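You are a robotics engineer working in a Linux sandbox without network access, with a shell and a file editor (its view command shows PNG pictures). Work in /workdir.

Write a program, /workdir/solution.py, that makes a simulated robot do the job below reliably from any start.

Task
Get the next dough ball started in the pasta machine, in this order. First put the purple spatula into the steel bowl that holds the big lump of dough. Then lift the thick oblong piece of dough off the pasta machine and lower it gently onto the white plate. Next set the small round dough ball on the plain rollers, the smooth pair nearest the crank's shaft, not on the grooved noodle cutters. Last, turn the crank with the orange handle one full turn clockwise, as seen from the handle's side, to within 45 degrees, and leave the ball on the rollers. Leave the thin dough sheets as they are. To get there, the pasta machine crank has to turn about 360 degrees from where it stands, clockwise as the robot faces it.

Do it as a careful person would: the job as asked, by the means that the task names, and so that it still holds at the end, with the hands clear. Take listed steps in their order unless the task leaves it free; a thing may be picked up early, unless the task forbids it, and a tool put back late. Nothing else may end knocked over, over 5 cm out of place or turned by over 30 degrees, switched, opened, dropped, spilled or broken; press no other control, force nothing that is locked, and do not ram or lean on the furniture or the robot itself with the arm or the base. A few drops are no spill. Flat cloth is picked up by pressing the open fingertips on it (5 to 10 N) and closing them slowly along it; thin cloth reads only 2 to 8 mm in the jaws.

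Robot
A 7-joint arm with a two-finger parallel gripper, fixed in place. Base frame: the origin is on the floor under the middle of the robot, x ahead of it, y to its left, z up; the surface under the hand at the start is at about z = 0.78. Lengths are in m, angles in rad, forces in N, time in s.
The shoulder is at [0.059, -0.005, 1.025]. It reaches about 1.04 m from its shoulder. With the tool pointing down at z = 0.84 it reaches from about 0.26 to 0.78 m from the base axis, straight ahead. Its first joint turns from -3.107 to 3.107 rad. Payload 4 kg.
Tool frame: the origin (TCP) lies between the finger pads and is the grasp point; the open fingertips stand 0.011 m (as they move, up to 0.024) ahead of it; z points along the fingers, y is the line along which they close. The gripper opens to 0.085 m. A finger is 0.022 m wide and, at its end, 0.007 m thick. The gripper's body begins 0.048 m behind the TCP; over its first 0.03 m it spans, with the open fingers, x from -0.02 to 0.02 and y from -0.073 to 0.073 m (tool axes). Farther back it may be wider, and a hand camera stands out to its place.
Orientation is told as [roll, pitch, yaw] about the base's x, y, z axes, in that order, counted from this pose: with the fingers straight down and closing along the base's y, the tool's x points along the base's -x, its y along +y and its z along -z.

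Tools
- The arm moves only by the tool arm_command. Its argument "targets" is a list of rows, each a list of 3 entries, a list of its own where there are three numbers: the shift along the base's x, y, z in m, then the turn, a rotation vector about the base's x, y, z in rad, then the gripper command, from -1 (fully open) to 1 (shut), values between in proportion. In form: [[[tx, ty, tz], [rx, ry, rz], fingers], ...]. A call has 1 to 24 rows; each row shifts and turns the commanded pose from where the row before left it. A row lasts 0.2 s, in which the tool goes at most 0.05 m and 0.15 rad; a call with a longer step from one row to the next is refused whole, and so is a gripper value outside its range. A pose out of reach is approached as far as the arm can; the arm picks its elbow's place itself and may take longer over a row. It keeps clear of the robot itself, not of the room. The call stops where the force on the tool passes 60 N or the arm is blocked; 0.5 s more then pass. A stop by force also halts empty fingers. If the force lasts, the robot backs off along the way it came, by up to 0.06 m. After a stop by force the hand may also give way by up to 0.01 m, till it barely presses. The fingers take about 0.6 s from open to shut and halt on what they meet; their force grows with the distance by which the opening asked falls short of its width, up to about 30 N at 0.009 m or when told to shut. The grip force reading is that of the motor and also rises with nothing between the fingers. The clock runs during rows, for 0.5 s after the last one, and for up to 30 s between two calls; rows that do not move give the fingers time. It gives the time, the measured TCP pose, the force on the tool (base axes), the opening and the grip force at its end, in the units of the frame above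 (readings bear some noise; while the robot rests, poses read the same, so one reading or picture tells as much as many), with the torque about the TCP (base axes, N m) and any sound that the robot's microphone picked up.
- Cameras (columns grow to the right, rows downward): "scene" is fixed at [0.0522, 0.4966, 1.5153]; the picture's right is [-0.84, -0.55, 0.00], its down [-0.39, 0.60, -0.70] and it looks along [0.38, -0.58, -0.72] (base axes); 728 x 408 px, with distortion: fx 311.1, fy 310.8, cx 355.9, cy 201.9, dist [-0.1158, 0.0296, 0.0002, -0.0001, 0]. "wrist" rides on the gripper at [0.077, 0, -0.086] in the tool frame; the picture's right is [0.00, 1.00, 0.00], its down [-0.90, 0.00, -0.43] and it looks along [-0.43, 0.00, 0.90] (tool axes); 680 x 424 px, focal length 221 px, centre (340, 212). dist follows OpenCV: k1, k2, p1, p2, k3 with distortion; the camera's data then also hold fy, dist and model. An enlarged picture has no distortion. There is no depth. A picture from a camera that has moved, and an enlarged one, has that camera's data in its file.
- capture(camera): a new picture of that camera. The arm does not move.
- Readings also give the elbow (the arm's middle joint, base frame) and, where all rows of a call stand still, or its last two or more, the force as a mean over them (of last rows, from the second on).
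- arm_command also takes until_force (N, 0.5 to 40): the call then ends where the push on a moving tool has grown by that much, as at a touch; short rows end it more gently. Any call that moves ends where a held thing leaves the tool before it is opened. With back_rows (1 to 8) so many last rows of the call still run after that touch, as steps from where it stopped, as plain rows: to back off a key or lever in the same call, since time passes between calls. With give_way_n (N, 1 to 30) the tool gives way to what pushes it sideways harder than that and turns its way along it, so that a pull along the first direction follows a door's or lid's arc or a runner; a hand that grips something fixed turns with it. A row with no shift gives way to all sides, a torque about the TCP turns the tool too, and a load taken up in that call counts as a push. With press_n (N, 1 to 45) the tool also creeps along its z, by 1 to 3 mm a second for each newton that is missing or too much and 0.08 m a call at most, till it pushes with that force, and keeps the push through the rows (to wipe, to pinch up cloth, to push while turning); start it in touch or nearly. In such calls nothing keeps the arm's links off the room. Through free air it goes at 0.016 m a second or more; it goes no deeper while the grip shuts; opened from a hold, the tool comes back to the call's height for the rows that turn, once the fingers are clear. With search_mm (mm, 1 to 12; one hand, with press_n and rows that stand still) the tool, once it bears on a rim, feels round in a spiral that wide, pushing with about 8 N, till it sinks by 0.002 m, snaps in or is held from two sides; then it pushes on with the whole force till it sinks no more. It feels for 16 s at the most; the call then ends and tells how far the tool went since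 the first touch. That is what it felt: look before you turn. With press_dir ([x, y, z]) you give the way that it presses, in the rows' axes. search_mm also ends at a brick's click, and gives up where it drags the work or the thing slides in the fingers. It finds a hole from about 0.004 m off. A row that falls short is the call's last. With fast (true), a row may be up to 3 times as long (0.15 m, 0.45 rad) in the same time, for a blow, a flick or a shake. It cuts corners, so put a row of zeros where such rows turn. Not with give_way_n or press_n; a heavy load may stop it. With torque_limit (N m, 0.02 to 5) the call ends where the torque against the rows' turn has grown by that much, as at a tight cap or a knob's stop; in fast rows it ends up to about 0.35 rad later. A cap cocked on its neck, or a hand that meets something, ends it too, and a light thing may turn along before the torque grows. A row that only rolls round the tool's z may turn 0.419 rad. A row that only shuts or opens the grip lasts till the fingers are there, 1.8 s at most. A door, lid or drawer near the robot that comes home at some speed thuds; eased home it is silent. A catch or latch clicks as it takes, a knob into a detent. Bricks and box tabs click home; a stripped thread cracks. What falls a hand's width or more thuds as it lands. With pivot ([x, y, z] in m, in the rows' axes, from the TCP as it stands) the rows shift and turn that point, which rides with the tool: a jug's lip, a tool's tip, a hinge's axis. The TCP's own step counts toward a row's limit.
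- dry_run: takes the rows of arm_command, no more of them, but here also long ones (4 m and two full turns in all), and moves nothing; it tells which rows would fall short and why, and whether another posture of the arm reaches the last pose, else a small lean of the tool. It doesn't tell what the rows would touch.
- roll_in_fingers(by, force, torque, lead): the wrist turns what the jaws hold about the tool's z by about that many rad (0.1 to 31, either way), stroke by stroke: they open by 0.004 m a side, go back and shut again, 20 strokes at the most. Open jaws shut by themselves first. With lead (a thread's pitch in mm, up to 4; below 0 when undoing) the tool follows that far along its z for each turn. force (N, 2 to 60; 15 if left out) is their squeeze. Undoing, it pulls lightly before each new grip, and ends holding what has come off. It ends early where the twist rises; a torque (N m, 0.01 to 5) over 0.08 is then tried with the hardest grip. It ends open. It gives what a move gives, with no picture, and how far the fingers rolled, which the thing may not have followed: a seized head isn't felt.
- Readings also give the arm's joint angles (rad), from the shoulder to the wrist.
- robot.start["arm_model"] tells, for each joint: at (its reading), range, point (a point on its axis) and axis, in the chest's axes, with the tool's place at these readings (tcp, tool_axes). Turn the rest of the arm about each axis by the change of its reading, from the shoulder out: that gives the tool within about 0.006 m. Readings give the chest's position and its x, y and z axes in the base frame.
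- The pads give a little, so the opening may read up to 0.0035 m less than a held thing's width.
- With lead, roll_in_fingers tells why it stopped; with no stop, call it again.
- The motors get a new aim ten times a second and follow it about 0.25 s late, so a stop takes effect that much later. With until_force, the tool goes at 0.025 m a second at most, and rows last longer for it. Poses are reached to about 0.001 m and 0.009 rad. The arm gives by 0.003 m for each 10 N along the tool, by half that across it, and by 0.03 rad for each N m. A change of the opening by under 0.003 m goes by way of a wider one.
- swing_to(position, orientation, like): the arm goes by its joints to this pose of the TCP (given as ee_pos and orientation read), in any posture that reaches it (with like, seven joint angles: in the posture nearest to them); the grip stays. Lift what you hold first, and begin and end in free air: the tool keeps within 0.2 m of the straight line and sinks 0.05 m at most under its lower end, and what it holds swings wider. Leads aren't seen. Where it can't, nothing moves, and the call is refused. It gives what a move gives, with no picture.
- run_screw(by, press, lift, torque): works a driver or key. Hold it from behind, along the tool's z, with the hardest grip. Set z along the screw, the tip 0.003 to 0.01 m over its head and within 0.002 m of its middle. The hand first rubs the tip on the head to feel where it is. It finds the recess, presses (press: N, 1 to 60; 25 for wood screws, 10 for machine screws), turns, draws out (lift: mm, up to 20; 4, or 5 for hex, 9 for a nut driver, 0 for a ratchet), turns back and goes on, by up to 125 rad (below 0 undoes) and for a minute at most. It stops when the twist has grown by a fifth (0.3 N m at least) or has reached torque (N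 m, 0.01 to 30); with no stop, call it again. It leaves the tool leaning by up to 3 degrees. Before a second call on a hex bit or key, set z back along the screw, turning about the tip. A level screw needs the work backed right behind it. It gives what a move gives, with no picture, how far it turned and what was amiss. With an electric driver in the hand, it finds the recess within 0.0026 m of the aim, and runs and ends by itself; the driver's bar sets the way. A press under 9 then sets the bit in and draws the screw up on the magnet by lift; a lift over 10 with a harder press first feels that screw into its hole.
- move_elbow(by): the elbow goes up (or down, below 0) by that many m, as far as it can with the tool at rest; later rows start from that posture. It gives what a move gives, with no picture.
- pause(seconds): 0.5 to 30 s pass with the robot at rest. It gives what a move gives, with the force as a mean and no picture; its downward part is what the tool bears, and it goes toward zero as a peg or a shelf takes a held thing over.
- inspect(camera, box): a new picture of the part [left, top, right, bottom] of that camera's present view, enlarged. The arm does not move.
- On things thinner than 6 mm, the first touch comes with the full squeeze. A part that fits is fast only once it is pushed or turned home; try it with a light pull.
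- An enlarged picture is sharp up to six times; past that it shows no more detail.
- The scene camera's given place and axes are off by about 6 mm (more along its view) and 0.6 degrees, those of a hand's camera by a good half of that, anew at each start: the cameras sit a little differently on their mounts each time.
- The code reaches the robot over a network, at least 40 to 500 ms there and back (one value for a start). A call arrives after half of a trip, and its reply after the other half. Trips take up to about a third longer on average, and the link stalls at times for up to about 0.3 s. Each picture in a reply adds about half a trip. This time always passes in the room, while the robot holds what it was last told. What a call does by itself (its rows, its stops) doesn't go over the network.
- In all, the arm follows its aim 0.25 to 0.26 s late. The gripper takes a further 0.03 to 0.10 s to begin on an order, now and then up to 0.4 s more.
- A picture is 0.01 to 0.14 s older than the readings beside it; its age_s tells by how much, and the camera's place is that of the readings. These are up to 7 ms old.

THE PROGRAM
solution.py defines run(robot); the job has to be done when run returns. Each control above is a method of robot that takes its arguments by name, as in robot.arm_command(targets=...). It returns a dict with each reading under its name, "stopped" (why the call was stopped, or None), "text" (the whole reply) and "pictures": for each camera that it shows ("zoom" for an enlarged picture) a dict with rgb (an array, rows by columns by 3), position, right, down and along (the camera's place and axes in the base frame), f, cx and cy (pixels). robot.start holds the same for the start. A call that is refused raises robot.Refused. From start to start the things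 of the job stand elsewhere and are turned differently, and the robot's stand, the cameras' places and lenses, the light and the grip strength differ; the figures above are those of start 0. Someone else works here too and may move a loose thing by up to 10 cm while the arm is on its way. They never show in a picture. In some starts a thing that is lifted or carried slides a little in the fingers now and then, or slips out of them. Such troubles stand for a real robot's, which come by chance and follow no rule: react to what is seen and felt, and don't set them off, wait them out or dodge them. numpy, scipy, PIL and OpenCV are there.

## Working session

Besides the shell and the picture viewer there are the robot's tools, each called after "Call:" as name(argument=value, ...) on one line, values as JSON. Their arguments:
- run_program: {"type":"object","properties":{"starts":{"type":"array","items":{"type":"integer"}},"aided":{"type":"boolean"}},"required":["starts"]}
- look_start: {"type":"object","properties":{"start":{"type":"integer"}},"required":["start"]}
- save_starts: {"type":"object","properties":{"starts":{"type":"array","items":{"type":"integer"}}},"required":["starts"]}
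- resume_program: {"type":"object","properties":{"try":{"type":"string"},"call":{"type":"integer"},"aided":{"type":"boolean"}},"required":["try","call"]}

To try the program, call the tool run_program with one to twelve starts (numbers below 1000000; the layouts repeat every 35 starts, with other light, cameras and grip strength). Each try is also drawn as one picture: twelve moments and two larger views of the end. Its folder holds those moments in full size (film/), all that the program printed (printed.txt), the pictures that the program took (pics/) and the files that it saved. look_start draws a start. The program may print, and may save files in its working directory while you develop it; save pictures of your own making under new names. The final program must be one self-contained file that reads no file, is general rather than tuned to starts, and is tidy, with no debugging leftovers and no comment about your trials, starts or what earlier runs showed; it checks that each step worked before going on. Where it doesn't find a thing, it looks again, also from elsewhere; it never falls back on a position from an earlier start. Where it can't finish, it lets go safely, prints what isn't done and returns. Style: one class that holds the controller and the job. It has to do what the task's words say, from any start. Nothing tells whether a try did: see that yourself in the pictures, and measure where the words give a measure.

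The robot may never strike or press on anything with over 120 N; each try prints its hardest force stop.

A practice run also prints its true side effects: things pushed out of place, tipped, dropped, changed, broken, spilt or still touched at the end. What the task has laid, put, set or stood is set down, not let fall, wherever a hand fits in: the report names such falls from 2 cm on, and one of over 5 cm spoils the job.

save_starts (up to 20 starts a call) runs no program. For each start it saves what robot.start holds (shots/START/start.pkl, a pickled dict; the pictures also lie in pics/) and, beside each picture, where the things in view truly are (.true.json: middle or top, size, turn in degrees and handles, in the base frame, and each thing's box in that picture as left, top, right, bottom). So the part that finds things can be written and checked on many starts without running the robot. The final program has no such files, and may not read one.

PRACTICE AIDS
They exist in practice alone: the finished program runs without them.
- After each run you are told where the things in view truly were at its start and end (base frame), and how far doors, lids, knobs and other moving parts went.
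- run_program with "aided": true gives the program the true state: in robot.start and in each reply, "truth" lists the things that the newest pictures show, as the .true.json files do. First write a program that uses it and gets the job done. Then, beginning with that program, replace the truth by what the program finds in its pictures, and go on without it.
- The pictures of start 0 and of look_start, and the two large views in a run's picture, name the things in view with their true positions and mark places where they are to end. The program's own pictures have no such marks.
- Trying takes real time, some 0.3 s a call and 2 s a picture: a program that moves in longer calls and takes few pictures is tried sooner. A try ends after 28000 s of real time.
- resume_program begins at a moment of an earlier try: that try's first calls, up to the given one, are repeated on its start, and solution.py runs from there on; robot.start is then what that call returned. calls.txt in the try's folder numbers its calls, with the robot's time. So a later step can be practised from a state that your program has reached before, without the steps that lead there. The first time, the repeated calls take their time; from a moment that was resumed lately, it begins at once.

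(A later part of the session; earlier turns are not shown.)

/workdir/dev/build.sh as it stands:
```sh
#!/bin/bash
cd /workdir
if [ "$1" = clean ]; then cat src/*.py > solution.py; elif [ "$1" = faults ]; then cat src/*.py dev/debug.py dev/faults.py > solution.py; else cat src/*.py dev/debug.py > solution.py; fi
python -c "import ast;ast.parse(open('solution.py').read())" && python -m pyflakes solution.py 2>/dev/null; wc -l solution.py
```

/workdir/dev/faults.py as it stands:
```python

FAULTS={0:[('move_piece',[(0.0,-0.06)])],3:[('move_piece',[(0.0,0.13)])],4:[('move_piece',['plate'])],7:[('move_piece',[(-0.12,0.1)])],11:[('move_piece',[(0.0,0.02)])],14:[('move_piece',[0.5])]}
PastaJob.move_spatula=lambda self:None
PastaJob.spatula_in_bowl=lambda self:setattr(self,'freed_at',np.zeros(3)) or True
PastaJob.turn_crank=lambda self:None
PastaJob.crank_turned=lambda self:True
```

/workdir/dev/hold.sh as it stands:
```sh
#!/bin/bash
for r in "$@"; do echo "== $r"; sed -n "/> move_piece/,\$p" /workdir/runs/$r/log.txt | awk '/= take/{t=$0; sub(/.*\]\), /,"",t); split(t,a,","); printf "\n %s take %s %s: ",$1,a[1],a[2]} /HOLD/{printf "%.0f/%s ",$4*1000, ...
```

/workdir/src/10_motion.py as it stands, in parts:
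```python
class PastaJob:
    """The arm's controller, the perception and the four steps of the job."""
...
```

Call:
run_program(starts=[35,36,38,39,41,43,44,45], aided=true)

```text
start 35: the program ran to its end; ended at 345 s after 177 calls; force stops 0; side effects: none; picture: runs/022_start35/film.png
truly, at the start (base frame, m): purple spatula middle [0.599, -0.142, 0.784], turned 69.0 degrees; floury dough bowl middle [0.646, 0.18, 0.827], turned 153.0 degrees; flattened dough piece middle [0.532, -0.397, 0.901]; side plate middle [0.329, 0.061, 0.79], turned -25.0 degrees; dough ball middle [0.864, 0.057, 0.795]; pasta machine rollers top [0.566, -0.384, 0.893], turned -93.0 degrees; pasta machine crank middle [0.503, -0.345, 0.871], turned to -0.0 degrees (shut 0.0, open 360.0); dough lump middle [0.657, 0.166, 0.827]
truly, at the end (base frame, m): purple spatula middle [0.633, 0.238, 0.868], turned 56.0 degrees; floury dough bowl middle [0.646, 0.18, 0.827], turned 153.0 degrees; flattened dough piece middle [0.331, 0.065, 0.793]; side plate middle [0.329, 0.061, 0.79], turned -25.0 degrees; dough ball middle [0.569, -0.383, 0.911]; pasta machine rollers top [0.566, -0.384, 0.893], turned -93.0 degrees; pasta machine crank middle [0.503, -0.345, 0.871], turned to 360.4 degrees (shut 0.0, open 360.0); plain roller middle [0.566, -0.398, 0.88], turned to 360.4 degrees (shut 0.0, open 360.0); dough sheet middle [0.676, -0.135, 0.782]; thickness dial middle [0.668, -0.386, 0.88], turned to 45.0 degrees (shut 0.0, open 270.0); left wide noodle roller middle [0.563, -0.45, 0.887], turned to 0.0 degrees (shut 0.0, open 360.0); dough sheet middle [0.74, -0.136, 0.782]; right wide noodle roller middle [0.562, -0.467, 0.887], turned to 0.0 degrees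 (shut 0.0, open 360.0); left fine noodle roller middle [0.561, -0.485, 0.887], turned to 0.0 degrees (shut 0.0, open 360.0); right fine noodle roller middle [0.56, -0.502, 0.887], turned to 0.0 degrees (shut 0.0, open 360.0); dough lump middle [0.657, 0.166, 0.827]
truly, parts that move: pasta machine crank turns from 0 (shut) to 360 (open) degrees: -0 at the start, -0.5 to 360.4 on the way, 360.4 at the end; plain roller turns from 0 (shut) to 360 (open) degrees: -0 at the start, -0.5 to 360.4 on the way, 360.4 at the end; thickness dial turns from 0 (shut) to 270 (open) degrees: 45 at the start, 45 to 45 on the way, 45 at the end; right wide noodle roller turns from 0 (shut) to 360 (open) degrees: 0 at the start, 0 to 0 on the way, 0 at the end; left wide noodle roller turns from 0 (shut) to 360 (open) degrees: 0 at the start, 0 to 0 on the way, 0 at the end; left fine noodle roller turns from 0 (shut) to 360 (open) degrees: 0 at the start, 0 to 0 on the way, 0 at the end; right fine noodle roller turns from 0 (shut) to 360 (open) degrees: 0 at the start, 0 to 0 on the way, 0 at the end
The job is done.

start 36: the program ran to its end; ended at 282 s after 168 calls; force stops 0; side effects: none; picture: runs/022_start36/film.png
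truly, at the start (base frame, m): purple spatula middle [0.193, -0.389, 0.784], turned 132.0 degrees; floury dough bowl middle [0.455, -0.322, 0.827], turned -137.0 degrees; flattened dough piece middle [0.06, -0.692, 0.901]; side plate middle [0.221, -0.185, 0.79], turned -45.0 degrees; dough ball middle [0.616, -0.606, 0.795]; pasta machine rollers top [0.094, -0.707, 0.893], turned -138.0 degrees; pasta machine crank middle [0.077, -0.635, 0.871], turned to -0.0 degrees (shut 0.0, open 360.0); dough lump middle [0.472, -0.317, 0.827]
truly, at the end (base frame, m): purple spatula middle [0.517, -0.356, 0.87], turned 20.0 degrees; floury dough bowl middle [0.455, -0.322, 0.827], turned -137.0 degrees; flattened dough piece middle [0.234, -0.177, 0.793]; side plate middle [0.221, -0.185, 0.79], turned -45.0 degrees; dough ball middle [0.095, -0.708, 0.912]; pasta machine rollers top [0.094, -0.707, 0.893], turned -138.0 degrees; pasta machine crank middle [0.077, -0.635, 0.871], turned to 360.6 degrees (shut 0.0, open 360.0); dough lump middle [0.472, -0.316, 0.827]; dough sheet middle [0.347, -0.608, 0.782]; dough sheet middle [0.392, -0.654, 0.782]; plain roller middle [0.083, -0.717, 0.88], turned to 360.6 degrees (shut 0.0, open 360.0)
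truly, parts that move: pasta machine crank turns from 0 (shut) to 360 (open) degrees: -0 at the start, -0.5 to 360.6 on the way, 360.6 at the end; plain roller turns from 0 (shut) to 360 (open) degrees: -0 at the start, -0.5 to 360.6 on the way, 360.6 at the end; right wide noodle roller turns from 0 (shut) to 360 (open) degrees: 0 at the start, 0 to 0 on the way, 0 at the end; left fine noodle roller turns from 0 (shut) to 360 (open) degrees: 0 at the start, 0 to 0 on the way, 0 at the end; right fine noodle roller turns from 0 (shut) to 360 (open) degrees: 0 at the start, 0 to 0 on the way, 0 at the end; thickness dial turns from 0 (shut) to 270 (open) degrees: 45 at the start, 45 to 45 on the way, 45 at the end; left wide noodle roller turns from 0 (shut) to 360 (open) degrees: 0 at the start, 0 to 0 on the way, 0 at the end
The job is done.

start 38: the program ran to its end; ended at 287 s after 175 calls; force stops 0; side effects: none; picture: runs/022_start38/film.png
truly, at the start (base frame, m): purple spatula middle [0.536, -0.233, 0.784], turned -83.0 degrees; floury dough bowl middle [0.629, 0.109, 0.827], turned 107.0 degrees; flattened dough piece middle [0.532, -0.447, 0.901]; side plate middle [0.289, 0.089, 0.79], turned -178.0 degrees; dough ball middle [0.864, 0.007, 0.795]; pasta machine rollers top [0.566, -0.434, 0.893], turned -93.0 degrees; pasta machine crank middle [0.503, -0.395, 0.871], turned to -0.0 degrees (shut 0.0, open 360.0)
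truly, at the end (base frame, m): purple spatula middle [0.661, 0.16, 0.867], turned 8.0 degrees; floury dough bowl middle [0.629, 0.109, 0.827], turned 107.0 degrees; flattened dough piece middle [0.292, 0.093, 0.793]; side plate middle [0.289, 0.089, 0.79], turned -178.0 degrees; dough ball middle [0.567, -0.434, 0.912]; pasta machine rollers top [0.566, -0.434, 0.893], turned -93.0 degrees; pasta machine crank middle [0.503, -0.395, 0.873], turned to 363.8 degrees (shut 0.0, open 360.0); dough lump middle [0.627, 0.091, 0.827]; dough sheet middle [0.676, -0.185, 0.782]; dough sheet middle [0.74, -0.185, 0.782]; plain roller middle [0.566, -0.448, 0.88], turned to 363.8 degrees (shut 0.0, open 360.0); dough sheet middle [0.804, -0.176, 0.782]
truly, parts that move: pasta machine crank turns from 0 (shut) to 360 (open) degrees: -0 at the start, -0.6 to 363.8 on the way, 363.8 at the end; plain roller turns from 0 (shut) to 360 (open) degrees: -0 at the start, -0.6 to 363.8 on the way, 363.8 at the end; thickness dial turns from 0 (shut) to 270 (open) degrees: 45 at the start, 45 to 45 on the way, 45 at the end; right wide noodle roller turns from 0 (shut) to 360 (open) degrees: 0 at the start, 0 to 0 on the way, 0 at the end; left fine noodle roller turns from 0 (shut) to 360 (open) degrees: 0 at the start, 0 to 0 on the way, 0 at the end; right fine noodle roller turns from 0 (shut) to 360 (open) degrees: 0 at the start, 0 to 0 on the way, 0 at the end; left wide noodle roller turns from 0 (shut) to 360 (open) degrees: 0 at the start, 0 to 0 on the way, 0 at the end
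The job is done.

start 39: the program ran to its end; ended at 303 s after 167 calls; force stops 0; side effects: none; picture: runs/022_start39/film.png
truly, at the start (base frame, m): purple spatula middle [0.603, -0.146, 0.784], turned -113.0 degrees; floury dough bowl middle [0.758, 0.166, 0.827], turned -176.0 degrees; flattened dough piece middle [0.582, -0.447, 0.901]; side plate middle [0.337, -0.077, 0.79], turned -6.0 degrees; dough ball middle [0.914, 0.007, 0.795]; pasta machine rollers top [0.616, -0.434, 0.893], turned -93.0 degrees; pasta machine crank middle [0.553, -0.395, 0.871], turned to -0.0 degrees (shut 0.0, open 360.0)
truly, at the end (base frame, m): purple spatula middle [0.7, 0.198, 0.869], turned 100.0 degrees; floury dough bowl middle [0.758, 0.166, 0.827], turned -176.0 degrees; flattened dough piece middle [0.345, -0.059, 0.793]; side plate middle [0.337, -0.077, 0.79], turned -6.0 degrees; dough ball middle [0.619, -0.432, 0.91]; pasta machine rollers top [0.616, -0.434, 0.893], turned -93.0 degrees; pasta machine crank middle [0.553, -0.395, 0.871], turned to 359.3 degrees (shut 0.0, open 360.0); dough lump middle [0.774, 0.16, 0.827]; dough sheet middle [0.726, -0.185, 0.782]; dough sheet middle [0.79, -0.186, 0.782]
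truly, parts that move: pasta machine crank turns from 0 (shut) to 360 (open) degrees: -0 at the start, -0.4 to 359.3 on the way, 359.3 at the end; plain roller turns from 0 (shut) to 360 (open) degrees: -0 at the start, -0.4 to 359.3 on the way, 359.3 at the end; thickness dial turns from 0 (shut) to 270 (open) degrees: 45 at the start, 45 to 45 on the way, 45 at the end; right wide noodle roller turns from 0 (shut) to 360 (open) degrees: 0 at the start, 0 to 0 on the way, 0 at the end; right fine noodle roller turns from 0 (shut) to 360 (open) degrees: 0 at the start, 0 to 0 on the way, 0 at the end; left wide noodle roller turns from 0 (shut) to 360 (open) degrees: 0 at the start, 0 to 0 on the way, 0 at the end; left fine noodle roller turns from 0 (shut) to 360 (open) degrees: 0 at the start, 0 to 0 on the way, 0 at the end
The job is done.

start 41: the program ran to its end; ended at 273 s after 171 calls; force stops 0; side effects: none; picture: runs/022_start41/film.png
truly, at the start (base frame, m): purple spatula middle [0.533, -0.216, 0.784], turned 88.0 degrees; floury dough bowl middle [0.649, 0.142, 0.827], turned 10.0 degrees; flattened dough piece middle [0.532, -0.447, 0.901]; side plate middle [0.304, -0.109, 0.79], turned 158.0 degrees; dough ball middle [0.864, 0.007, 0.795]; pasta machine rollers top [0.566, -0.434, 0.893], turned -93.0 degrees; pasta machine crank middle [0.503, -0.395, 0.871], turned to -0.0 degrees (shut 0.0, open 360.0)
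truly, at the end (base frame, m): purple spatula middle [0.631, 0.197, 0.868], turned 155.0 degrees; floury dough bowl middle [0.649, 0.142, 0.827], turned 10.0 degrees; flattened dough piece middle [0.309, -0.111, 0.793]; side plate middle [0.304, -0.109, 0.79], turned 158.0 degrees; dough ball middle [0.565, -0.434, 0.911]; pasta machine rollers top [0.566, -0.434, 0.893], turned -93.0 degrees; pasta machine crank middle [0.503, -0.394, 0.873], turned to 364.0 degrees (shut 0.0, open 360.0); plain roller middle [0.566, -0.448, 0.88], turned to 364.0 degrees (shut 0.0, open 360.0); left wide noodle roller middle [0.563, -0.499, 0.887], turned to 0.0 degrees (shut 0.0, open 360.0); dough sheet middle [0.676, -0.185, 0.782]; thickness dial middle [0.668, -0.436, 0.88], turned to 45.0 degrees (shut 0.0, open 270.0); right wide noodle roller middle [0.562, -0.516, 0.887], turned to 0.0 degrees (shut 0.0, open 360.0); left fine noodle roller middle [0.561, -0.535, 0.887], turned to 0.0 degrees (shut 0.0, open 360.0); dough sheet middle [0.74, -0.185, 0.782]; right fine noodle roller middle [0.56, -0.552, 0.887], turned to 0.0 degrees (shut 0.0, open 360.0); baking powder lid middle [0.75, -0.485, 0.884], turned 100.0 degrees
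truly, parts that move: pasta machine crank turns from 0 (shut) to 360 (open) degrees: -0 at the start, -0.4 to 364 on the way, 364 at the end; plain roller turns from 0 (shut) to 360 (open) degrees: -0 at the start, -0.4 to 364 on the way, 364 at the end; left wide noodle roller turns from 0 (shut) to 360 (open) degrees: 0 at the start, 0 to 0 on the way, 0 at the end; thickness dial turns from 0 (shut) to 270 (open) degrees: 45 at the start, 45 to 45 on the way, 45 at the end; right wide noodle roller turns from 0 (shut) to 360 (open) degrees: 0 at the start, 0 to 0 on the way, 0 at the end; left fine noodle roller turns from 0 (shut) to 360 (open) degrees: 0 at the start, 0 to 0 on the way, 0 at the end; right fine noodle roller turns from 0 (shut) to 360 (open) degrees: 0 at the start, 0 to 0 on the way, 0 at the end
The job is done.

start 43: the program ran to its end; ended at 309 s after 181 calls; force stops 0; side effects: none; picture: runs/022_start43/film.png
truly, at the start (base frame, m): purple spatula middle [0.591, -0.178, 0.785], turned 11.0 degrees; floury dough bowl middle [0.572, 0.136, 0.827], turned 162.0 degrees; flattened dough piece middle [0.582, -0.447, 0.901]; side plate middle [0.324, -0.153, 0.79], turned 90.0 degrees; dough ball middle [0.914, 0.007, 0.795]; pasta machine rollers top [0.616, -0.434, 0.893], turned -93.0 degrees; pasta machine crank middle [0.553, -0.395, 0.871], turned to -0.0 degrees (shut 0.0, open 360.0); dough lump middle [0.585, 0.124, 0.827]
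truly, at the end (base frame, m): purple spatula middle [0.549, 0.082, 0.867], turned -67.0 degrees; floury dough bowl middle [0.572, 0.136, 0.827], turned 162.0 degrees; flattened dough piece middle [0.334, -0.139, 0.793]; side plate middle [0.324, -0.153, 0.79], turned 90.0 degrees; dough ball middle [0.617, -0.434, 0.912]; pasta machine rollers top [0.616, -0.434, 0.893], turned -93.0 degrees; pasta machine crank middle [0.553, -0.394, 0.873], turned to 365.2 degrees (shut 0.0, open 360.0); dough lump middle [0.586, 0.125, 0.827]; dough sheet middle [0.726, -0.185, 0.782]; plain roller middle [0.616, -0.448, 0.88], turned to 365.2 degrees (shut 0.0, open 360.0); dough sheet middle [0.79, -0.186, 0.782]; left wide noodle roller middle [0.613, -0.5, 0.887], turned to 0.0 degrees (shut 0.0, open 360.0)
truly, parts that move: pasta machine crank turns from 0 (shut) to 360 (open) degrees: -0 at the start, -0.5 to 365.3 on the way, 365.2 at the end; plain roller turns from 0 (shut) to 360 (open) degrees: -0 at the start, -0.5 to 365.3 on the way, 365.2 at the end; left wide noodle roller turns from 0 (shut) to 360 (open) degrees: 0 at the start, 0 to 0 on the way, 0 at the end; right wide noodle roller turns from 0 (shut) to 360 (open) degrees: 0 at the start, 0 to 0 on the way, 0 at the end; left fine noodle roller turns from 0 (shut) to 360 (open) degrees: 0 at the start, 0 to 0 on the way, 0 at the end; right fine noodle roller turns from 0 (shut) to 360 (open) degrees: 0 at the start, 0 to 0 on the way, 0 at the end; thickness dial turns from 0 (shut) to 270 (open) degrees: 45 at the start, 45 to 45 on the way, 45 at the end
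The job is done.

start 44: the program ran to its end; ended at 324 s after 166 calls; force stops 0; side effects: none; picture: runs/022_start44/film.png
truly, at the start (base frame, m): purple spatula middle [0.531, -0.138, 0.784], turned -168.0 degrees; floury dough bowl middle [0.732, 0.158, 0.827], turned -161.0 degrees; flattened dough piece middle [0.582, -0.397, 0.901]; side plate middle [0.395, 0.092, 0.79], turned -81.0 degrees; dough ball middle [0.914, 0.057, 0.795]; pasta machine rollers top [0.616, -0.384, 0.893], turned -93.0 degrees; pasta machine crank middle [0.553, -0.345, 0.871], turned to -0.0 degrees (shut 0.0, open 360.0)
truly, at the end (base frame, m): purple spatula middle [0.687, 0.191, 0.867], turned 92.0 degrees; floury dough bowl middle [0.732, 0.158, 0.827], turned -161.0 degrees; flattened dough piece middle [0.393, 0.113, 0.793]; side plate middle [0.395, 0.092, 0.79], turned -81.0 degrees; dough ball middle [0.618, -0.382, 0.911]; pasta machine rollers top [0.616, -0.384, 0.893], turned -93.0 degrees; pasta machine crank middle [0.553, -0.345, 0.872], turned to 361.0 degrees (shut 0.0, open 360.0); dough sheet middle [0.726, -0.135, 0.782]; dough lump middle [0.75, 0.156, 0.827]; plain roller middle [0.616, -0.398, 0.88], turned to 361.0 degrees (shut 0.0, open 360.0); dough sheet middle [0.79, -0.136, 0.782]; thickness dial middle [0.718, -0.386, 0.88], turned to 45.0 degrees (shut 0.0, open 270.0); left wide noodle roller middle [0.613, -0.45, 0.887], turned to 0.0 degrees (shut 0.0, open 360.0)
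truly, parts that move: pasta machine crank turns from 0 (shut) to 360 (open) degrees: -0 at the start, -0.5 to 361 on the way, 361 at the end; plain roller turns from 0 (shut) to 360 (open) degrees: -0 at the start, -0.5 to 361 on the way, 361 at the end; right wide noodle roller turns from 0 (shut) to 360 (open) degrees: 0 at the start, 0 to 0 on the way, 0 at the end; thickness dial turns from 0 (shut) to 270 (open) degrees: 45 at the start, 45 to 45 on the way, 45 at the end; left fine noodle roller turns from 0 (shut) to 360 (open) degrees: 0 at the start, 0 to 0 on the way, 0 at the end; right fine noodle roller turns from 0 (shut) to 360 (open) degrees: 0 at the start, 0 to 0 on the way, 0 at the end; left wide noodle roller turns from 0 (shut) to 360 (open) degrees: 0 at the start, 0 to 0 on the way, 0 at the end
The job is done.

start 45: the program ran to its end; ended at 333 s after 200 calls; force stops 0; side effects: none; picture: runs/022_start45/film.png
truly, at the start (base frame, m): purple spatula middle [0.592, -0.211, 0.784], turned 100.0 degrees; floury dough bowl middle [0.608, 0.158, 0.827], turned -90.0 degrees; flattened dough piece middle [0.532, -0.447, 0.901]; side plate middle [0.33, -0.06, 0.79], turned -90.0 degrees; dough ball middle [0.864, 0.007, 0.795]; pasta machine rollers top [0.566, -0.434, 0.893], turned -93.0 degrees; pasta machine crank middle [0.503, -0.395, 0.871], turned to -0.0 degrees (shut 0.0, open 360.0); dough lump middle [0.616, 0.174, 0.827]
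truly, at the end (base frame, m): purple spatula middle [0.588, 0.093, 0.87], turned -158.0 degrees; floury dough bowl middle [0.608, 0.158, 0.827], turned -90.0 degrees; flattened dough piece middle [0.33, -0.06, 0.794]; side plate middle [0.33, -0.06, 0.79], turned -90.0 degrees; dough ball middle [0.568, -0.434, 0.912]; pasta machine rollers top [0.566, -0.434, 0.893], turned -93.0 degrees; pasta machine crank middle [0.503, -0.395, 0.872], turned to 361.3 degrees (shut 0.0, open 360.0); plain roller middle [0.566, -0.448, 0.88], turned to 361.3 degrees (shut 0.0, open 360.0); dough sheet middle [0.676, -0.185, 0.782]; left wide noodle roller middle [0.563, -0.5, 0.887], turned to 0.0 degrees (shut 0.0, open 360.0); dough sheet middle [0.74, -0.186, 0.782]; right wide noodle roller middle [0.562, -0.517, 0.887], turned to 0.0 degrees (shut 0.0, open 360.0); left fine noodle roller middle [0.561, -0.535, 0.887], turned to 0.0 degrees (shut 0.0, open 360.0); right fine noodle roller middle [0.56, -0.552, 0.887], turned to 0.0 degrees (shut 0.0, open 360.0); dough sheet middle [0.804, -0.176, 0.782]; dough lump middle [0.616, 0.174, 0.827]
truly, parts that move: pasta machine crank turns from 0 (shut) to 360 (open) degrees: -0 at the start, -0.8 to 361.3 on the way, 361.3 at the end; plain roller turns from 0 (shut) to 360 (open) degrees: -0 at the start, -0.8 to 361.3 on the way, 361.3 at the end; thickness dial turns from 0 (shut) to 270 (open) degrees: 45 at the start, 45 to 45 on the way, 45 at the end; right wide noodle roller turns from 0 (shut) to 360 (open) degrees: 0 at the start, 0 to 0 on the way, 0 at the end; left wide noodle roller turns from 0 (shut) to 360 (open) degrees: 0 at the start, 0 to 0 on the way, 0 at the end; left fine noodle roller turns from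 0 (shut) to 360 (open) degrees: 0 at the start, 0 to 0 on the way, 0 at the end; right fine noodle roller turns from 0 (shut) to 360 (open) degrees: 0 at the start, 0 to 0 on the way, 0 at the end
Starting over: the fingers are empty.
The job is done.
```

```bash
cd /workdir && grep -n "!" runs/022_start*/log.txt | head; grep -h "find_ball" runs/022*/log.txt | awk '{print $NF}' | sort -n | uniq -c | tr '\n' ';'; echo; dev/hold.sh runs/022_start45 runs/022_start35 runs/022_start44 | cut -c1-260
```

```text
runs/022_start45/log.txt:64: 70 122.0     ! take Mishap('the fingers are empty') 
runs/022_start45/log.txt:65: 70 122.0   ! pinch_piece_on_guide Mishap('the fingers are empty') 
runs/022_start45/log.txt:66: 70 122.0 ! move_piece Mishap('the fingers are empty') 
      1 0.59;      2 0.62;      3 0.63;      4 0.64;      1 0.67;      1 0.68;      6 0.69;      7 0.7;     10 0.71;      6 0.72;      2 0.73;      1 0.74;      2 0.75;      1 0.76;      1 0.77;
== runs/022_start45

== runs/022_start35

== runs/022_start44
sed: can't read /workdir/runs/runs/022_start45/log.txt: No such file or directory
sed: can't read /workdir/runs/runs/022_start35/log.txt: No such file or directory
sed: can't read /workdir/runs/runs/022_start44/log.txt: No such file or directory
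```

View /workdir/runs/022_start45/film.png

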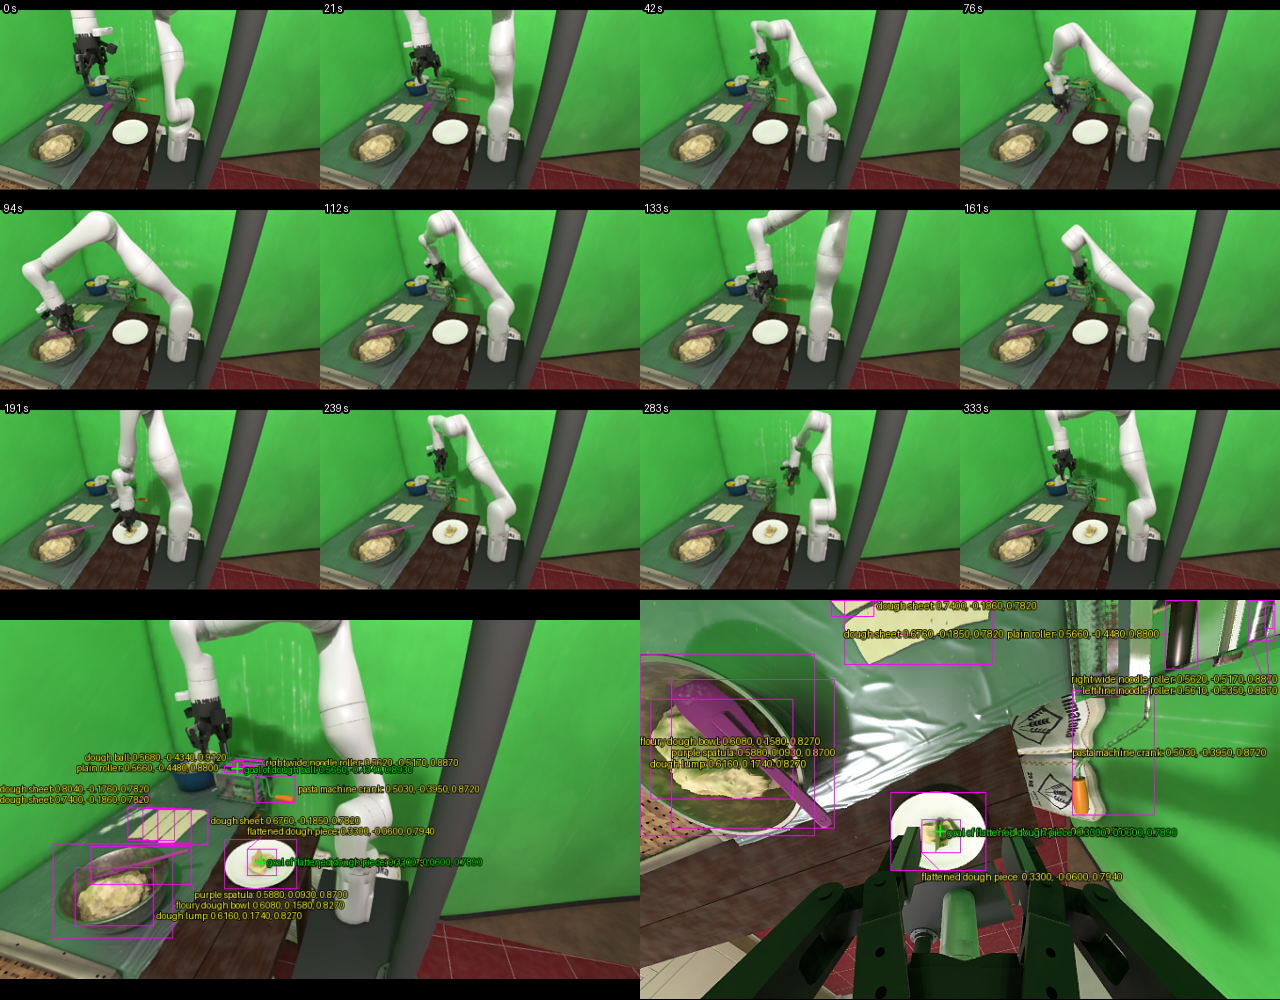

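```bash
cd /workdir && sed -n 50,125p runs/022_start45/log.txt | cut -c1-200; dev/hold.sh 022_start45 022_start35 022_start44 022_start43| cut -c1-260
```

```text
 56 101.4   = find_spatula ([0.5876 0.0936 0.8684] [-0.9022 -0.3638  0.2317]) 
 56 101.4   = find_bowl [0.6084 0.1584 0.8714] 0.68
 56 101.4 = spatula_in_bowl True 
 56 101.4 > move_piece
 56 101.4   > locate_plate
 58 105.3     = find_plate [ 0.3294 -0.06    0.7974] 0.81
 58 105.3   = locate_plate (view) 
 62 109.9   = piece_on_guide -0.0375 
 62 109.9   > pinch_piece_on_guide
 66 115.1        CALL arm_command  [ 0.5297 -0.4429  0.9257] F [0.6, 1.9, 4.1] w 0.0446  
 68 118.4        CALL arm_command 3 [ 0.53   -0.4444  0.921 ] F [0.0, 1.4, 1.7] w 0.0362 ommanded pose now lies on the row's line, as far along as the tool got 
 69 120.2        TRUE flattened dough piece [0.534, -0.444, 0.902]   
 70 122.0        CALL arm_command  [ 0.5306 -0.4422  0.923 ] F [0.2, 3.7, 2.1] w 0.0048 e held thing left the tool; the commanded pose is now the measured one 
 70 122.0        HOLD 0.0048 3.1
 70 122.0     ! take Mishap('the fingers are empty') 
 70 122.0   ! pinch_piece_on_guide Mishap('the fingers are empty') 
 70 122.0 ! move_piece Mishap('the fingers are empty') 
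 70 122.0 > recover
 71 123.3      TRUE flattened dough piece [0.536, -0.441, 0.901]   
 73 125.9   = release None (([ 0.5313, -0.4254,  0.9673]), 0.0302, 0.1, [-0.337, 0.719, 0.485, 1.19, -0.012, 1.063, 0.634])
 74 127.5 > piece_on_plate
 74 127.5   > locate_plate
 76 131.3     = find_plate [ 0.3292 -0.0599  0.7974] 0.81
 76 131.3   = locate_plate (view) 
 76 131.3 = piece_on_plate False 
 76 131.3 > move_piece
 76 131.3   > locate_plate
 78 132.5     = find_plate [ 0.3295 -0.0597  0.7974] 0.81
 78 132.5   = locate_plate (view) 
 82 137.9   = piece_on_guide None 
 82 137.9   > pinch_loose_piece
 86 141.9     = find_piece [ 0.5396 -0.4438  0.8988] [-0.9984  0.0568  0.    ] 0.035 
 90 145.8     = find_piece [ 0.5405 -0.4432  0.8998] [-0.998   0.0631  0.    ] 0.033 
 90 145.8     = locate_piece ([ 0.5365 -0.4428  0.8998] [-0.9971  0.0761 -0.    ]) 
 90 145.8     = roomiest ([ 0.5368 -0.4385  0.9208] <(3, 3)>) [-1.65  0.2 ]
 94 155.6        CALL arm_command 3 [ 0.5377 -0.4376  0.9284] F [-0.1, -0.5, 1.9] w 0.0464 ommanded pose now lies on the row's line, as far along as the tool got 
 95 160.6        CALL arm_command  [ 0.5384 -0.438   0.9248] F [1.0, 2.0, 4.7] w 0.0031  
 95 160.6        TRUE flattened dough piece [0.538, -0.443, 0.9]   
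 96 162.3        CALL arm_command  [ 0.5385 -0.4381  0.9245] F [-0.6, 1.0, 4.9] w 0.003  
 97 164.1        CALL arm_command  [ 0.5384 -0.438   0.9243] F [1.1, 1.8, 4.9] w 0.0037  
 97 164.1        HOLD 0.0037 5.1
 97 164.1     = take None (([ 0.5384, -0.438 ,  0.9243]), 0.0037, 5.1, [-0.325, 0.911, 0.826, 1.042, -0.51, 1.251, -0.656])
 98 165.8        HOLD 0.0037 2.0
 98 165.8        TRUE flattened dough piece [0.537, -0.437, 0.934]   
 99 169.7      HOLD 0.0041 2.3
 99 169.7      TRUE flattened dough piece [0.564, -0.376, 0.936]   
100 170.5      HOLD 0.0041 3.3
101 171.6      HOLD 0.0041 3.0
101 171.6      TRUE flattened dough piece [0.566, -0.373, 0.939]   
102 172.4      HOLD 0.0041 3.0
103 175.2      HOLD 0.0041 3.1
103 175.2      TRUE flattened dough piece [0.549, -0.195, 0.934]   
104 176.1      HOLD 0.0041 3.1
105 177.0      HOLD 0.0041 2.9
105 177.0      TRUE flattened dough piece [0.549, -0.193, 0.938]   
106 177.8      HOLD 0.0041 2.4
106 177.8   = roomiest ([ 0.3295 -0.0597  0.8096] <(3, 3)>) [-0.23  0.  ]
107 180.3      HOLD 0.0041 3.0
107 180.3      TRUE flattened dough piece [0.329, -0.061, 0.936]   
108 180.3   = ring_stays True 
109 186.1      HOLD 0.0041 3.3
109 186.1      TRUE flattened dough piece [0.328, -0.061, 0.816]   
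110 187.0      HOLD 0.0041 3.3
110 187.0      TRUE flattened dough piece [0.331, -0.06, 0.82]   
111 187.8      HOLD 0.0041 3.1
112 190.9      CALL arm_command 2 [ 0.3293 -0.0596  0.8206] F [0.2, 0.6, -0.2] w 0.0041 ommanded pose now lies on the row's line, as far along as the tool got 
112 190.9      HOLD 0.0041 3.2
112 190.9      TRUE flattened dough piece [0.329, -0.06, 0.795]   
113 190.9   = ring_stays True 
116 195.9   = release None (([ 0.3283, -0.0605,  0.9672]), 0.0504, 0.0, [0.192, 0.007, 0.428, 2.131, -0.005, 0.998, 0.005])
116 195.9 > piece_on_plate
116 195.9   > locate_plate
118 197.1     = find_plate [ 0.3294 -0.0596  0.7974] 0.81
118 197.1   = locate_plate (view) 
118 197.1 = piece_on_plate True 
118 197.1 > move_ball
== 022_start45

     62 piece_on_guide -0.0375  (z.902) LEFT 5/3.1 
     70 ! pinch_piece_on_guide Mishap('the fingers are empty')  (z.901) REL 
     82 piece_on_guide None  
     90 locate_piece ([ 0.5365 -0.4428 0.8998] [-0.9971 0.0761 -0. ])  
     90 roomiest ([ 0.5368 -0.4385 0.9208] <(3, 3)>) [-1.65 0.2 ] (z.9) 4/5.1 
 97 take 0.0037  5.1: 4/2.0 (z.934) 4/2.3 (z.936) 4/3.3 4/3.0 (z.939) 4/3.0 4/3.1 (z.934) 4/3.1 4/2.9 (z.938) 4/2.4 
     106 roomiest ([ 0.3295 -0.0597 0.8096] <(3, 3)>) [-0.23 0. ] 4/3.0 (z.936) 4/3.3 (z.816) 4/3.3 (z.82) 4/3.1 4/3.2 (z.795) REL 
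     122 roomiest ([0.859 0.0091 0.808 ] <(3, 3)>) [0.01 0.3 ] 27/2.1 
 131 take 0.0266  2.1: 26/2.0 (z.824) 26/1.7 (z.955) 26/1.6 (z.953) 26/1.4 (z.932) 26/2.0 (z.935) 26/2.1 (z.932) 26/1.9 (z.913) REL REL 

== 022_start35

     64 piece_on_guide -0.0375  (z.902) 6/10.3 
 73 take 0.0055  10.3: 4/8.5 (z.911) 6/6.0 (z.95) 6/5.7 (z.943) 5/6.3 5/5.7 5/6.0 5/5.7 (z.942) 5/6.4 5/5.4 (z.944) 5/5.9 
     83 roomiest ([0.3292 0.061 0.8105] <(3, 3)>) [0.24 0. ] 5/5.0 (z.943) 5/5.9 (z.826) 5/5.2 (z.824) 5/5.4 5/5.7 (z.795) REL 
     99 roomiest ([0.8595 0.059 0.807 ] <(3, 3)>) [0.08 0.35] (z.796) 28/2.1 
 108 take 0.0276  2.1: 28/2.0 (z.823) 28/1.6 (z.958) 28/1.2 (z.957) 28/2.1 (z.935) 28/1.9 (z.934) 28/1.4 (z.912) REL REL 

== 022_start44

     62 piece_on_guide -0.0380  (z.904) 7/6.9 
 71 take 0.0066  6.9: 6/5.2 (z.912) 6/5.2 (z.951) 6/4.9 (z.945) 6/4.5 (z.946) 
     75 roomiest ([0.3945 0.0925 0.8112] <(3, 3)>) [0.27 0. ] 6/4.9 (z.946) 6/5.0 (z.826) 5/4.7 (z.794) (z.793) REL 
     89 roomiest ([0.9066 0.054 0.8061] <(3, 3)>) [0.82 0.75] (z.796) 28/2.4 
 97 take 0.0277  2.4: 28/1.7 (z.817) 28/0.8 (z.96) 25/2.5 24/2.4 (z.956) 24/2.4 (z.956) 24/1.8 (z.934) 24/1.4 (z.933) 24/2.0 24/2.0 (z.912) REL REL 

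== 022_start43

     68 piece_on_guide -0.0370  (z.905) 5/6.4 
 77 take 0.0049  6.4: 5/5.5 (z.911) 5/6.1 (z.951) 5/5.3 (z.945) 5/5.2 5/5.4 5/5.6 5/5.5 (z.945) 5/5.6 5/5.6 5/5.4 (z.946) 
     87 roomiest ([ 0.3232 -0.1531 0.8116] <(3, 3)>) [-0.54 0. ] 5/5.5 (z.944) 5/5.4 (z.825) 5/5.0 5/5.0 (z.827) 5/4.6 (z.793) (z.793) REL 
     103 roomiest ([0.907 0.0092 0.808 ] <(3, 3)>) [0.01 0.45] (z.796) 28/2.8 
 112 take 0.0275  2.8: 28/1.8 (z.822) 28/1.3 (z.958) 28/1.6 (z.955) 28/1.8 (z.933) 28/1.7 28/1.9 (z.932) 28/1.5 (z.914) (z.912) REL REL 
```

```bash
cd /workdir && cat >> dev/faults.py <<'EOF'
PastaJob.move_ball=lambda self:None
PastaJob.ball_on_rollers=lambda self:True
EOF
dev/build.sh faults
```

```text
1306 solution.py
```

Call:
run_program(starts=[0,3,4,7,11,14], aided=true)

```text
start 0: the program ran to its end; ended at 157 s after 92 calls; force stops 0; side effects: none; picture: runs/023_start0/film.png
truly, at the start (base frame, m): purple spatula middle [0.599, -0.142, 0.784], turned 69.0 degrees; floury dough bowl middle [0.646, 0.18, 0.827], turned 153.0 degrees; flattened dough piece middle [0.532, -0.397, 0.901]; side plate middle [0.329, 0.061, 0.79], turned -25.0 degrees; dough ball middle [0.864, 0.057, 0.795]; pasta machine rollers top [0.566, -0.384, 0.893], turned -93.0 degrees; pasta machine crank middle [0.503, -0.345, 0.871], turned to -0.0 degrees (shut 0.0, open 360.0)
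truly, at the end (base frame, m): purple spatula middle [0.599, -0.142, 0.784], turned 69.0 degrees; floury dough bowl middle [0.646, 0.18, 0.827], turned 153.0 degrees; flattened dough piece middle [0.34, 0.047, 0.794]; side plate middle [0.329, 0.061, 0.79], turned -25.0 degrees; dough ball middle [0.864, 0.057, 0.795]; pasta machine rollers top [0.566, -0.384, 0.893], turned -93.0 degrees; pasta machine crank middle [0.503, -0.345, 0.871], turned to -0.3 degrees (shut 0.0, open 360.0); plain roller middle [0.566, -0.398, 0.88], turned to -0.3 degrees (shut 0.0, open 360.0); dough sheet middle [0.676, -0.135, 0.782]; dough sheet middle [0.74, -0.136, 0.782]; right wide noodle roller middle [0.562, -0.467, 0.887], turned to 0.0 degrees (shut 0.0, open 360.0); left fine noodle roller middle [0.561, -0.485, 0.887], turned to 0.0 degrees (shut 0.0, open 360.0); right fine noodle roller middle [0.56, -0.502, 0.887], turned to 0.0 degrees (shut 0.0, open 360.0); dough lump middle [0.657, 0.166, 0.827]; dough sheet middle [0.804, -0.126, 0.782]
truly, parts that move: pasta machine crank turns from 0 (shut) to 360 (open) degrees: -0 at the start, -0.3 to -0 on the way, -0.3 at the end; plain roller turns from 0 (shut) to 360 (open) degrees: -0 at the start, -0.3 to -0 on the way, -0.3 at the end; left wide noodle roller turns from 0 (shut) to 360 (open) degrees: 0 at the start, 0 to 0 on the way, 0 at the end; right wide noodle roller turns from 0 (shut) to 360 (open) degrees: 0 at the start, 0 to 0 on the way, 0 at the end; thickness dial turns from 0 (shut) to 270 (open) degrees: 45 at the start, 45 to 45 on the way, 45 at the end; left fine noodle roller turns from 0 (shut) to 360 (open) degrees: 0 at the start, 0 to 0 on the way, 0 at the end; right fine noodle roller turns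 from 0 (shut) to 360 (open) degrees: 0 at the start, 0 to 0 on the way, 0 at the end
Starting over: the fingers are empty.
The job is done.

start 3: the program ran to its end; ended at 306 s after 194 calls; force stops 0; side effects: none; picture: runs/023_start3/film.png
truly, at the start (base frame, m): purple spatula middle [0.536, -0.233, 0.784], turned -83.0 degrees; floury dough bowl middle [0.629, 0.109, 0.827], turned 107.0 degrees; flattened dough piece middle [0.532, -0.447, 0.901]; side plate middle [0.289, 0.089, 0.79], turned -179.0 degrees; dough ball middle [0.864, 0.007, 0.795]; pasta machine rollers top [0.566, -0.434, 0.893], turned -93.0 degrees; pasta machine crank middle [0.503, -0.395, 0.871], turned to -0.0 degrees (shut 0.0, open 360.0); plain roller middle [0.566, -0.448, 0.88], turned to -0.0 degrees (shut 0.0, open 360.0); dough sheet middle [0.676, -0.185, 0.782]; left wide noodle roller middle [0.563, -0.5, 0.887], turned to 0.0 degrees (shut 0.0, open 360.0); thickness dial middle [0.668, -0.436, 0.88], turned to 45.0 degrees (shut 0.0, open 270.0); right wide noodle roller middle [0.562, -0.517, 0.887], turned to 0.0 degrees (shut 0.0, open 360.0); dough lump middle [0.627, 0.092, 0.827]; left fine noodle roller middle [0.561, -0.535, 0.887], turned to 0.0 degrees (shut 0.0, open 360.0)
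truly, at the end (base frame, m): purple spatula middle [0.527, -0.233, 0.784], turned -107.0 degrees; floury dough bowl middle [0.629, 0.109, 0.827], turned 107.0 degrees; flattened dough piece middle [0.297, 0.072, 0.794]; side plate middle [0.289, 0.089, 0.79], turned -179.0 degrees; dough ball middle [0.864, 0.007, 0.795]; pasta machine rollers top [0.566, -0.434, 0.893], turned -93.0 degrees; pasta machine crank middle [0.503, -0.395, 0.871], turned to -0.3 degrees (shut 0.0, open 360.0); dough lump middle [0.627, 0.092, 0.827]; dough sheet middle [0.676, -0.185, 0.782]; dough sheet middle [0.74, -0.186, 0.782]; plain roller middle [0.566, -0.448, 0.88], turned to -0.3 degrees (shut 0.0, open 360.0); dough sheet middle [0.804, -0.176, 0.782]
truly, parts that move: pasta machine crank turns from 0 (shut) to 360 (open) degrees: -0 at the start, -0.3 to -0 on the way, -0.3 at the end; plain roller turns from 0 (shut) to 360 (open) degrees: -0 at the start, -0.3 to -0 on the way, -0.3 at the end; left wide noodle roller turns from 0 (shut) to 360 (open) degrees: 0 at the start, 0 to 0 on the way, 0 at the end; thickness dial turns from 0 (shut) to 270 (open) degrees: 45 at the start, 45 to 45 on the way, 45 at the end; right wide noodle roller turns from 0 (shut) to 360 (open) degrees: 0 at the start, 0 to 0 on the way, 0 at the end; left fine noodle roller turns from 0 (shut) to 360 (open) degrees: 0 at the start, 0 to 0 on the way, 0 at the end; right fine noodle roller turns from 0 (shut) to 360 (open) degrees: 0 at the start, 0 to 0 on the way, 0 at the end
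Starting over: the fingers are empty.
Starting over: the fingers are empty.
Starting over: the fingers are empty.
Starting over: the fingers are empty.
The job is done.

start 4: the program ran to its end; ended at 186 s after 121 calls; force stops 0; side effects: side plate on the floor; dough piece on the floor; side plate was pushed out of place; picture: runs/023_start4/film.png
truly, at the start (base frame, m): purple spatula middle [0.603, -0.146, 0.784], turned -113.0 degrees; floury dough bowl middle [0.758, 0.166, 0.827], turned -176.0 degrees; flattened dough piece middle [0.582, -0.447, 0.901]; side plate middle [0.337, -0.077, 0.79], turned -6.0 degrees; dough ball middle [0.914, 0.007, 0.795]; pasta machine rollers top [0.616, -0.434, 0.893], turned -93.0 degrees; pasta machine crank middle [0.553, -0.395, 0.871], turned to -0.0 degrees (shut 0.0, open 360.0)
truly, at the end (base frame, m): purple spatula middle [0.603, -0.146, 0.784], turned -113.0 degrees; floury dough bowl middle [0.758, 0.166, 0.827], turned -176.0 degrees; flattened dough piece middle [0.205, 0.1, 0.086]; side plate middle [0.171, -0.2, 0.044], turned 39.0 degrees; dough ball middle [0.914, 0.007, 0.795]; pasta machine rollers top [0.616, -0.434, 0.893], turned -93.0 degrees; pasta machine crank middle [0.553, -0.395, 0.871], turned to -0.3 degrees (shut 0.0, open 360.0); dough lump middle [0.774, 0.16, 0.827]; dough sheet middle [0.726, -0.185, 0.782]; dough sheet middle [0.79, -0.186, 0.782]
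truly, parts that move: pasta machine crank turns from 0 (shut) to 360 (open) degrees: -0 at the start, -0.3 to -0 on the way, -0.3 at the end; plain roller turns from 0 (shut) to 360 (open) degrees: -0 at the start, -0.3 to -0 on the way, -0.3 at the end; thickness dial turns from 0 (shut) to 270 (open) degrees: 45 at the start, 45 to 45 on the way, 45 at the end; right wide noodle roller turns from 0 (shut) to 360 (open) degrees: 0 at the start, 0 to 0 on the way, 0 at the end; right fine noodle roller turns from 0 (shut) to 360 (open) degrees: 0 at the start, 0 to 0 on the way, 0 at the end; left wide noodle roller turns from 0 (shut) to 360 (open) degrees: 0 at the start, 0 to 0 on the way, 0 at the end; left fine noodle roller turns from 0 (shut) to 360 (open) degrees: 0 at the start, 0 to 0 on the way, 0 at the end
Starting over: the fingers are empty.
Starting over: a place that the job needs is out of reach.
Starting over: the arm fell short of its aim.
Starting over: the arm fell short of its aim.
Starting over: the arm fell short of its aim.
Starting over: the arm fell short of its aim.
Starting over: the arm fell short of its aim.
Starting over: the arm fell short of its aim.
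Not done: lay the oblong piece on the plate; set the ball on the plain rollers; turn the crank; leave the ball on the rollers.

start 7: the program ran to its end; ended at 219 s after 165 calls; force stops 0; side effects: dough piece on the floor; picture: runs/023_start7/film.png
truly, at the start (base frame, m): purple spatula middle [0.532, -0.083, 0.784], turned 61.0 degrees; floury dough bowl middle [0.608, 0.208, 0.827], turned -90.0 degrees; flattened dough piece middle [0.532, -0.397, 0.901]; side plate middle [0.299, 0.035, 0.79], turned -69.0 degrees; dough ball middle [0.864, 0.057, 0.795]; pasta machine rollers top [0.566, -0.384, 0.893], turned -93.0 degrees; pasta machine crank middle [0.503, -0.345, 0.871], turned to -0.0 degrees (shut 0.0, open 360.0); plain roller middle [0.566, -0.398, 0.88], turned to -0.0 degrees (shut 0.0, open 360.0)
truly, at the end (base frame, m): purple spatula middle [0.532, -0.083, 0.784], turned 61.0 degrees; floury dough bowl middle [0.608, 0.208, 0.827], turned -90.0 degrees; side plate middle [0.299, 0.035, 0.79], turned -69.0 degrees; dough ball middle [0.864, 0.057, 0.795]; pasta machine rollers top [0.566, -0.384, 0.893], turned -93.0 degrees; pasta machine crank middle [0.503, -0.345, 0.871], turned to -0.3 degrees (shut 0.0, open 360.0); dough sheet middle [0.676, -0.135, 0.782]; plain roller middle [0.566, -0.398, 0.88], turned to -0.3 degrees (shut 0.0, open 360.0); thickness dial middle [0.668, -0.386, 0.88], turned to 45.0 degrees (shut 0.0, open 270.0); dough sheet middle [0.74, -0.136, 0.782]; right wide noodle roller middle [0.562, -0.467, 0.887], turned to 0.0 degrees (shut 0.0, open 360.0); left fine noodle roller middle [0.561, -0.485, 0.887], turned to 0.0 degrees (shut 0.0, open 360.0); dough sheet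 middle [0.804, -0.126, 0.782]; dough lump middle [0.616, 0.224, 0.827]; right fine noodle roller middle [0.56, -0.502, 0.887], turned to 0.0 degrees (shut 0.0, open 360.0)
truly, parts that move: pasta machine crank turns from 0 (shut) to 360 (open) degrees: -0 at the start, -0.3 to -0 on the way, -0.3 at the end; plain roller turns from 0 (shut) to 360 (open) degrees: -0 at the start, -0.3 to -0 on the way, -0.3 at the end; thickness dial turns from 0 (shut) to 270 (open) degrees: 45 at the start, 45 to 45 on the way, 45 at the end; left wide noodle roller turns from 0 (shut) to 360 (open) degrees: 0 at the start, 0 to 0 on the way, 0 at the end; right wide noodle roller turns from 0 (shut) to 360 (open) degrees: 0 at the start, 0 to 0 on the way, 0 at the end; left fine noodle roller turns from 0 (shut) to 360 (open) degrees: 0 at the start, 0 to 0 on the way, 0 at the end; right fine noodle roller turns from 0 (shut) to 360 (open) degrees: 0 at the start, 0 to 0 on the way, 0 at the end
Starting over: the fingers are empty.
Starting over: the oblong piece is not made out.
Starting over: the oblong piece is not made out.
Starting over: the oblong piece is not made out.
Starting over: the oblong piece is not made out.
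Not done: lay the oblong piece on the plate; set the ball on the plain rollers; turn the crank; leave the ball on the rollers.

start 11: the program ran to its end; ended at 158 s after 85 calls; force stops 0; side effects: none; picture: runs/023_start11/film.png
truly, at the start (base frame, m): purple spatula middle [0.522, -0.196, 0.784], turned -151.0 degrees; floury dough bowl middle [0.625, 0.08, 0.827], turned 84.0 degrees; flattened dough piece middle [0.532, -0.447, 0.901]; side plate middle [0.33, -0.06, 0.79], turned -90.0 degrees; dough ball middle [0.864, 0.007, 0.795]; pasta machine rollers top [0.566, -0.434, 0.893], turned -93.0 degrees; pasta machine crank middle [0.503, -0.395, 0.871], turned to -0.0 degrees (shut 0.0, open 360.0); dough lump middle [0.616, 0.065, 0.827]; dough sheet middle [0.676, -0.185, 0.782]
truly, at the end (base frame, m): purple spatula middle [0.522, -0.196, 0.784], turned -151.0 degrees; floury dough bowl middle [0.625, 0.08, 0.827], turned 84.0 degrees; flattened dough piece middle [0.333, -0.071, 0.794]; side plate middle [0.33, -0.06, 0.79], turned -90.0 degrees; dough ball middle [0.864, 0.007, 0.795]; pasta machine rollers top [0.566, -0.434, 0.893], turned -93.0 degrees; pasta machine crank middle [0.503, -0.395, 0.871], turned to -0.8 degrees (shut 0.0, open 360.0); dough lump middle [0.616, 0.065, 0.827]; dough sheet middle [0.676, -0.185, 0.782]; dough sheet middle [0.74, -0.185, 0.782]; plain roller middle [0.566, -0.448, 0.88], turned to -0.8 degrees (shut 0.0, open 360.0); thickness dial middle [0.668, -0.436, 0.88], turned to 45.0 degrees (shut 0.0, open 270.0); dough sheet middle [0.804, -0.176, 0.782]
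truly, parts that move: pasta machine crank turns from 0 (shut) to 360 (open) degrees: -0 at the start, -0.8 to -0 on the way, -0.8 at the end; plain roller turns from 0 (shut) to 360 (open) degrees: -0 at the start, -0.8 to -0 on the way, -0.8 at the end; thickness dial turns from 0 (shut) to 270 (open) degrees: 45 at the start, 45 to 45 on the way, 45 at the end; right wide noodle roller turns from 0 (shut) to 360 (open) degrees: 0 at the start, 0 to 0 on the way, 0 at the end; left fine noodle roller turns from 0 (shut) to 360 (open) degrees: 0 at the start, 0 to 0 on the way, 0 at the end; right fine noodle roller turns from 0 (shut) to 360 (open) degrees: 0 at the start, 0 to 0 on the way, 0 at the end; left wide noodle roller turns from 0 (shut) to 360 (open) degrees: 0 at the start, 0 to 0 on the way, 0 at the end
Starting over: the fingers are empty.
The job is done.

start 14: the program did not end by itself; ended at 110 s after 69 calls; force stops 0; side effects: the physics blew up; right wall is still touched; back wall is still touched; dough piece is still touched; picture: runs/023_start14/film.png
truly, at the start (base frame, m): purple spatula middle [0.577, -0.206, 0.784], turned 83.0 degrees; floury dough bowl middle [0.622, 0.118, 0.827], turned -5.0 degrees; flattened dough piece middle [0.532, -0.447, 0.901]; side plate middle [0.325, 0.086, 0.79], turned 41.0 degrees; dough ball middle [0.864, 0.007, 0.795]; pasta machine rollers top [0.566, -0.434, 0.893], turned -93.0 degrees; pasta machine crank middle [0.503, -0.395, 0.871], turned to -0.0 degrees (shut 0.0, open 360.0); dough lump middle [0.607, 0.127, 0.827]
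truly, parts that move: pasta machine crank turns from 0 (shut) to 360 (open) degrees: -0 at the start, -0.5 to -0 on the way, -0 at the end; plain roller turns from 0 (shut) to 360 (open) degrees: -0 at the start, -0.5 to -0 on the way, -0.5 at the end; thickness dial turns from 0 (shut) to 270 (open) degrees: 45 at the start, 45 to 45 on the way, 45 at the end; right wide noodle roller turns from 0 (shut) to 360 (open) degrees: 0 at the start, 0 to 0 on the way, 0 at the end; left wide noodle roller turns from 0 (shut) to 360 (open) degrees: 0 at the start, 0 to 0 on the way, 0 at the end; left fine noodle roller turns from 0 (shut) to 360 (open) degrees: 0 at the start, 0 to 0 on the way, 0 at the end; right fine noodle roller turns from 0 (shut) to 360 (open) degrees: 0 at the start, 0 to 0 on the way, 0 at the end
Starting over: the fingers are empty.
Starting over: stopped in row 1: the simulation cannot go on; the commanded pose is now the measured one.
```

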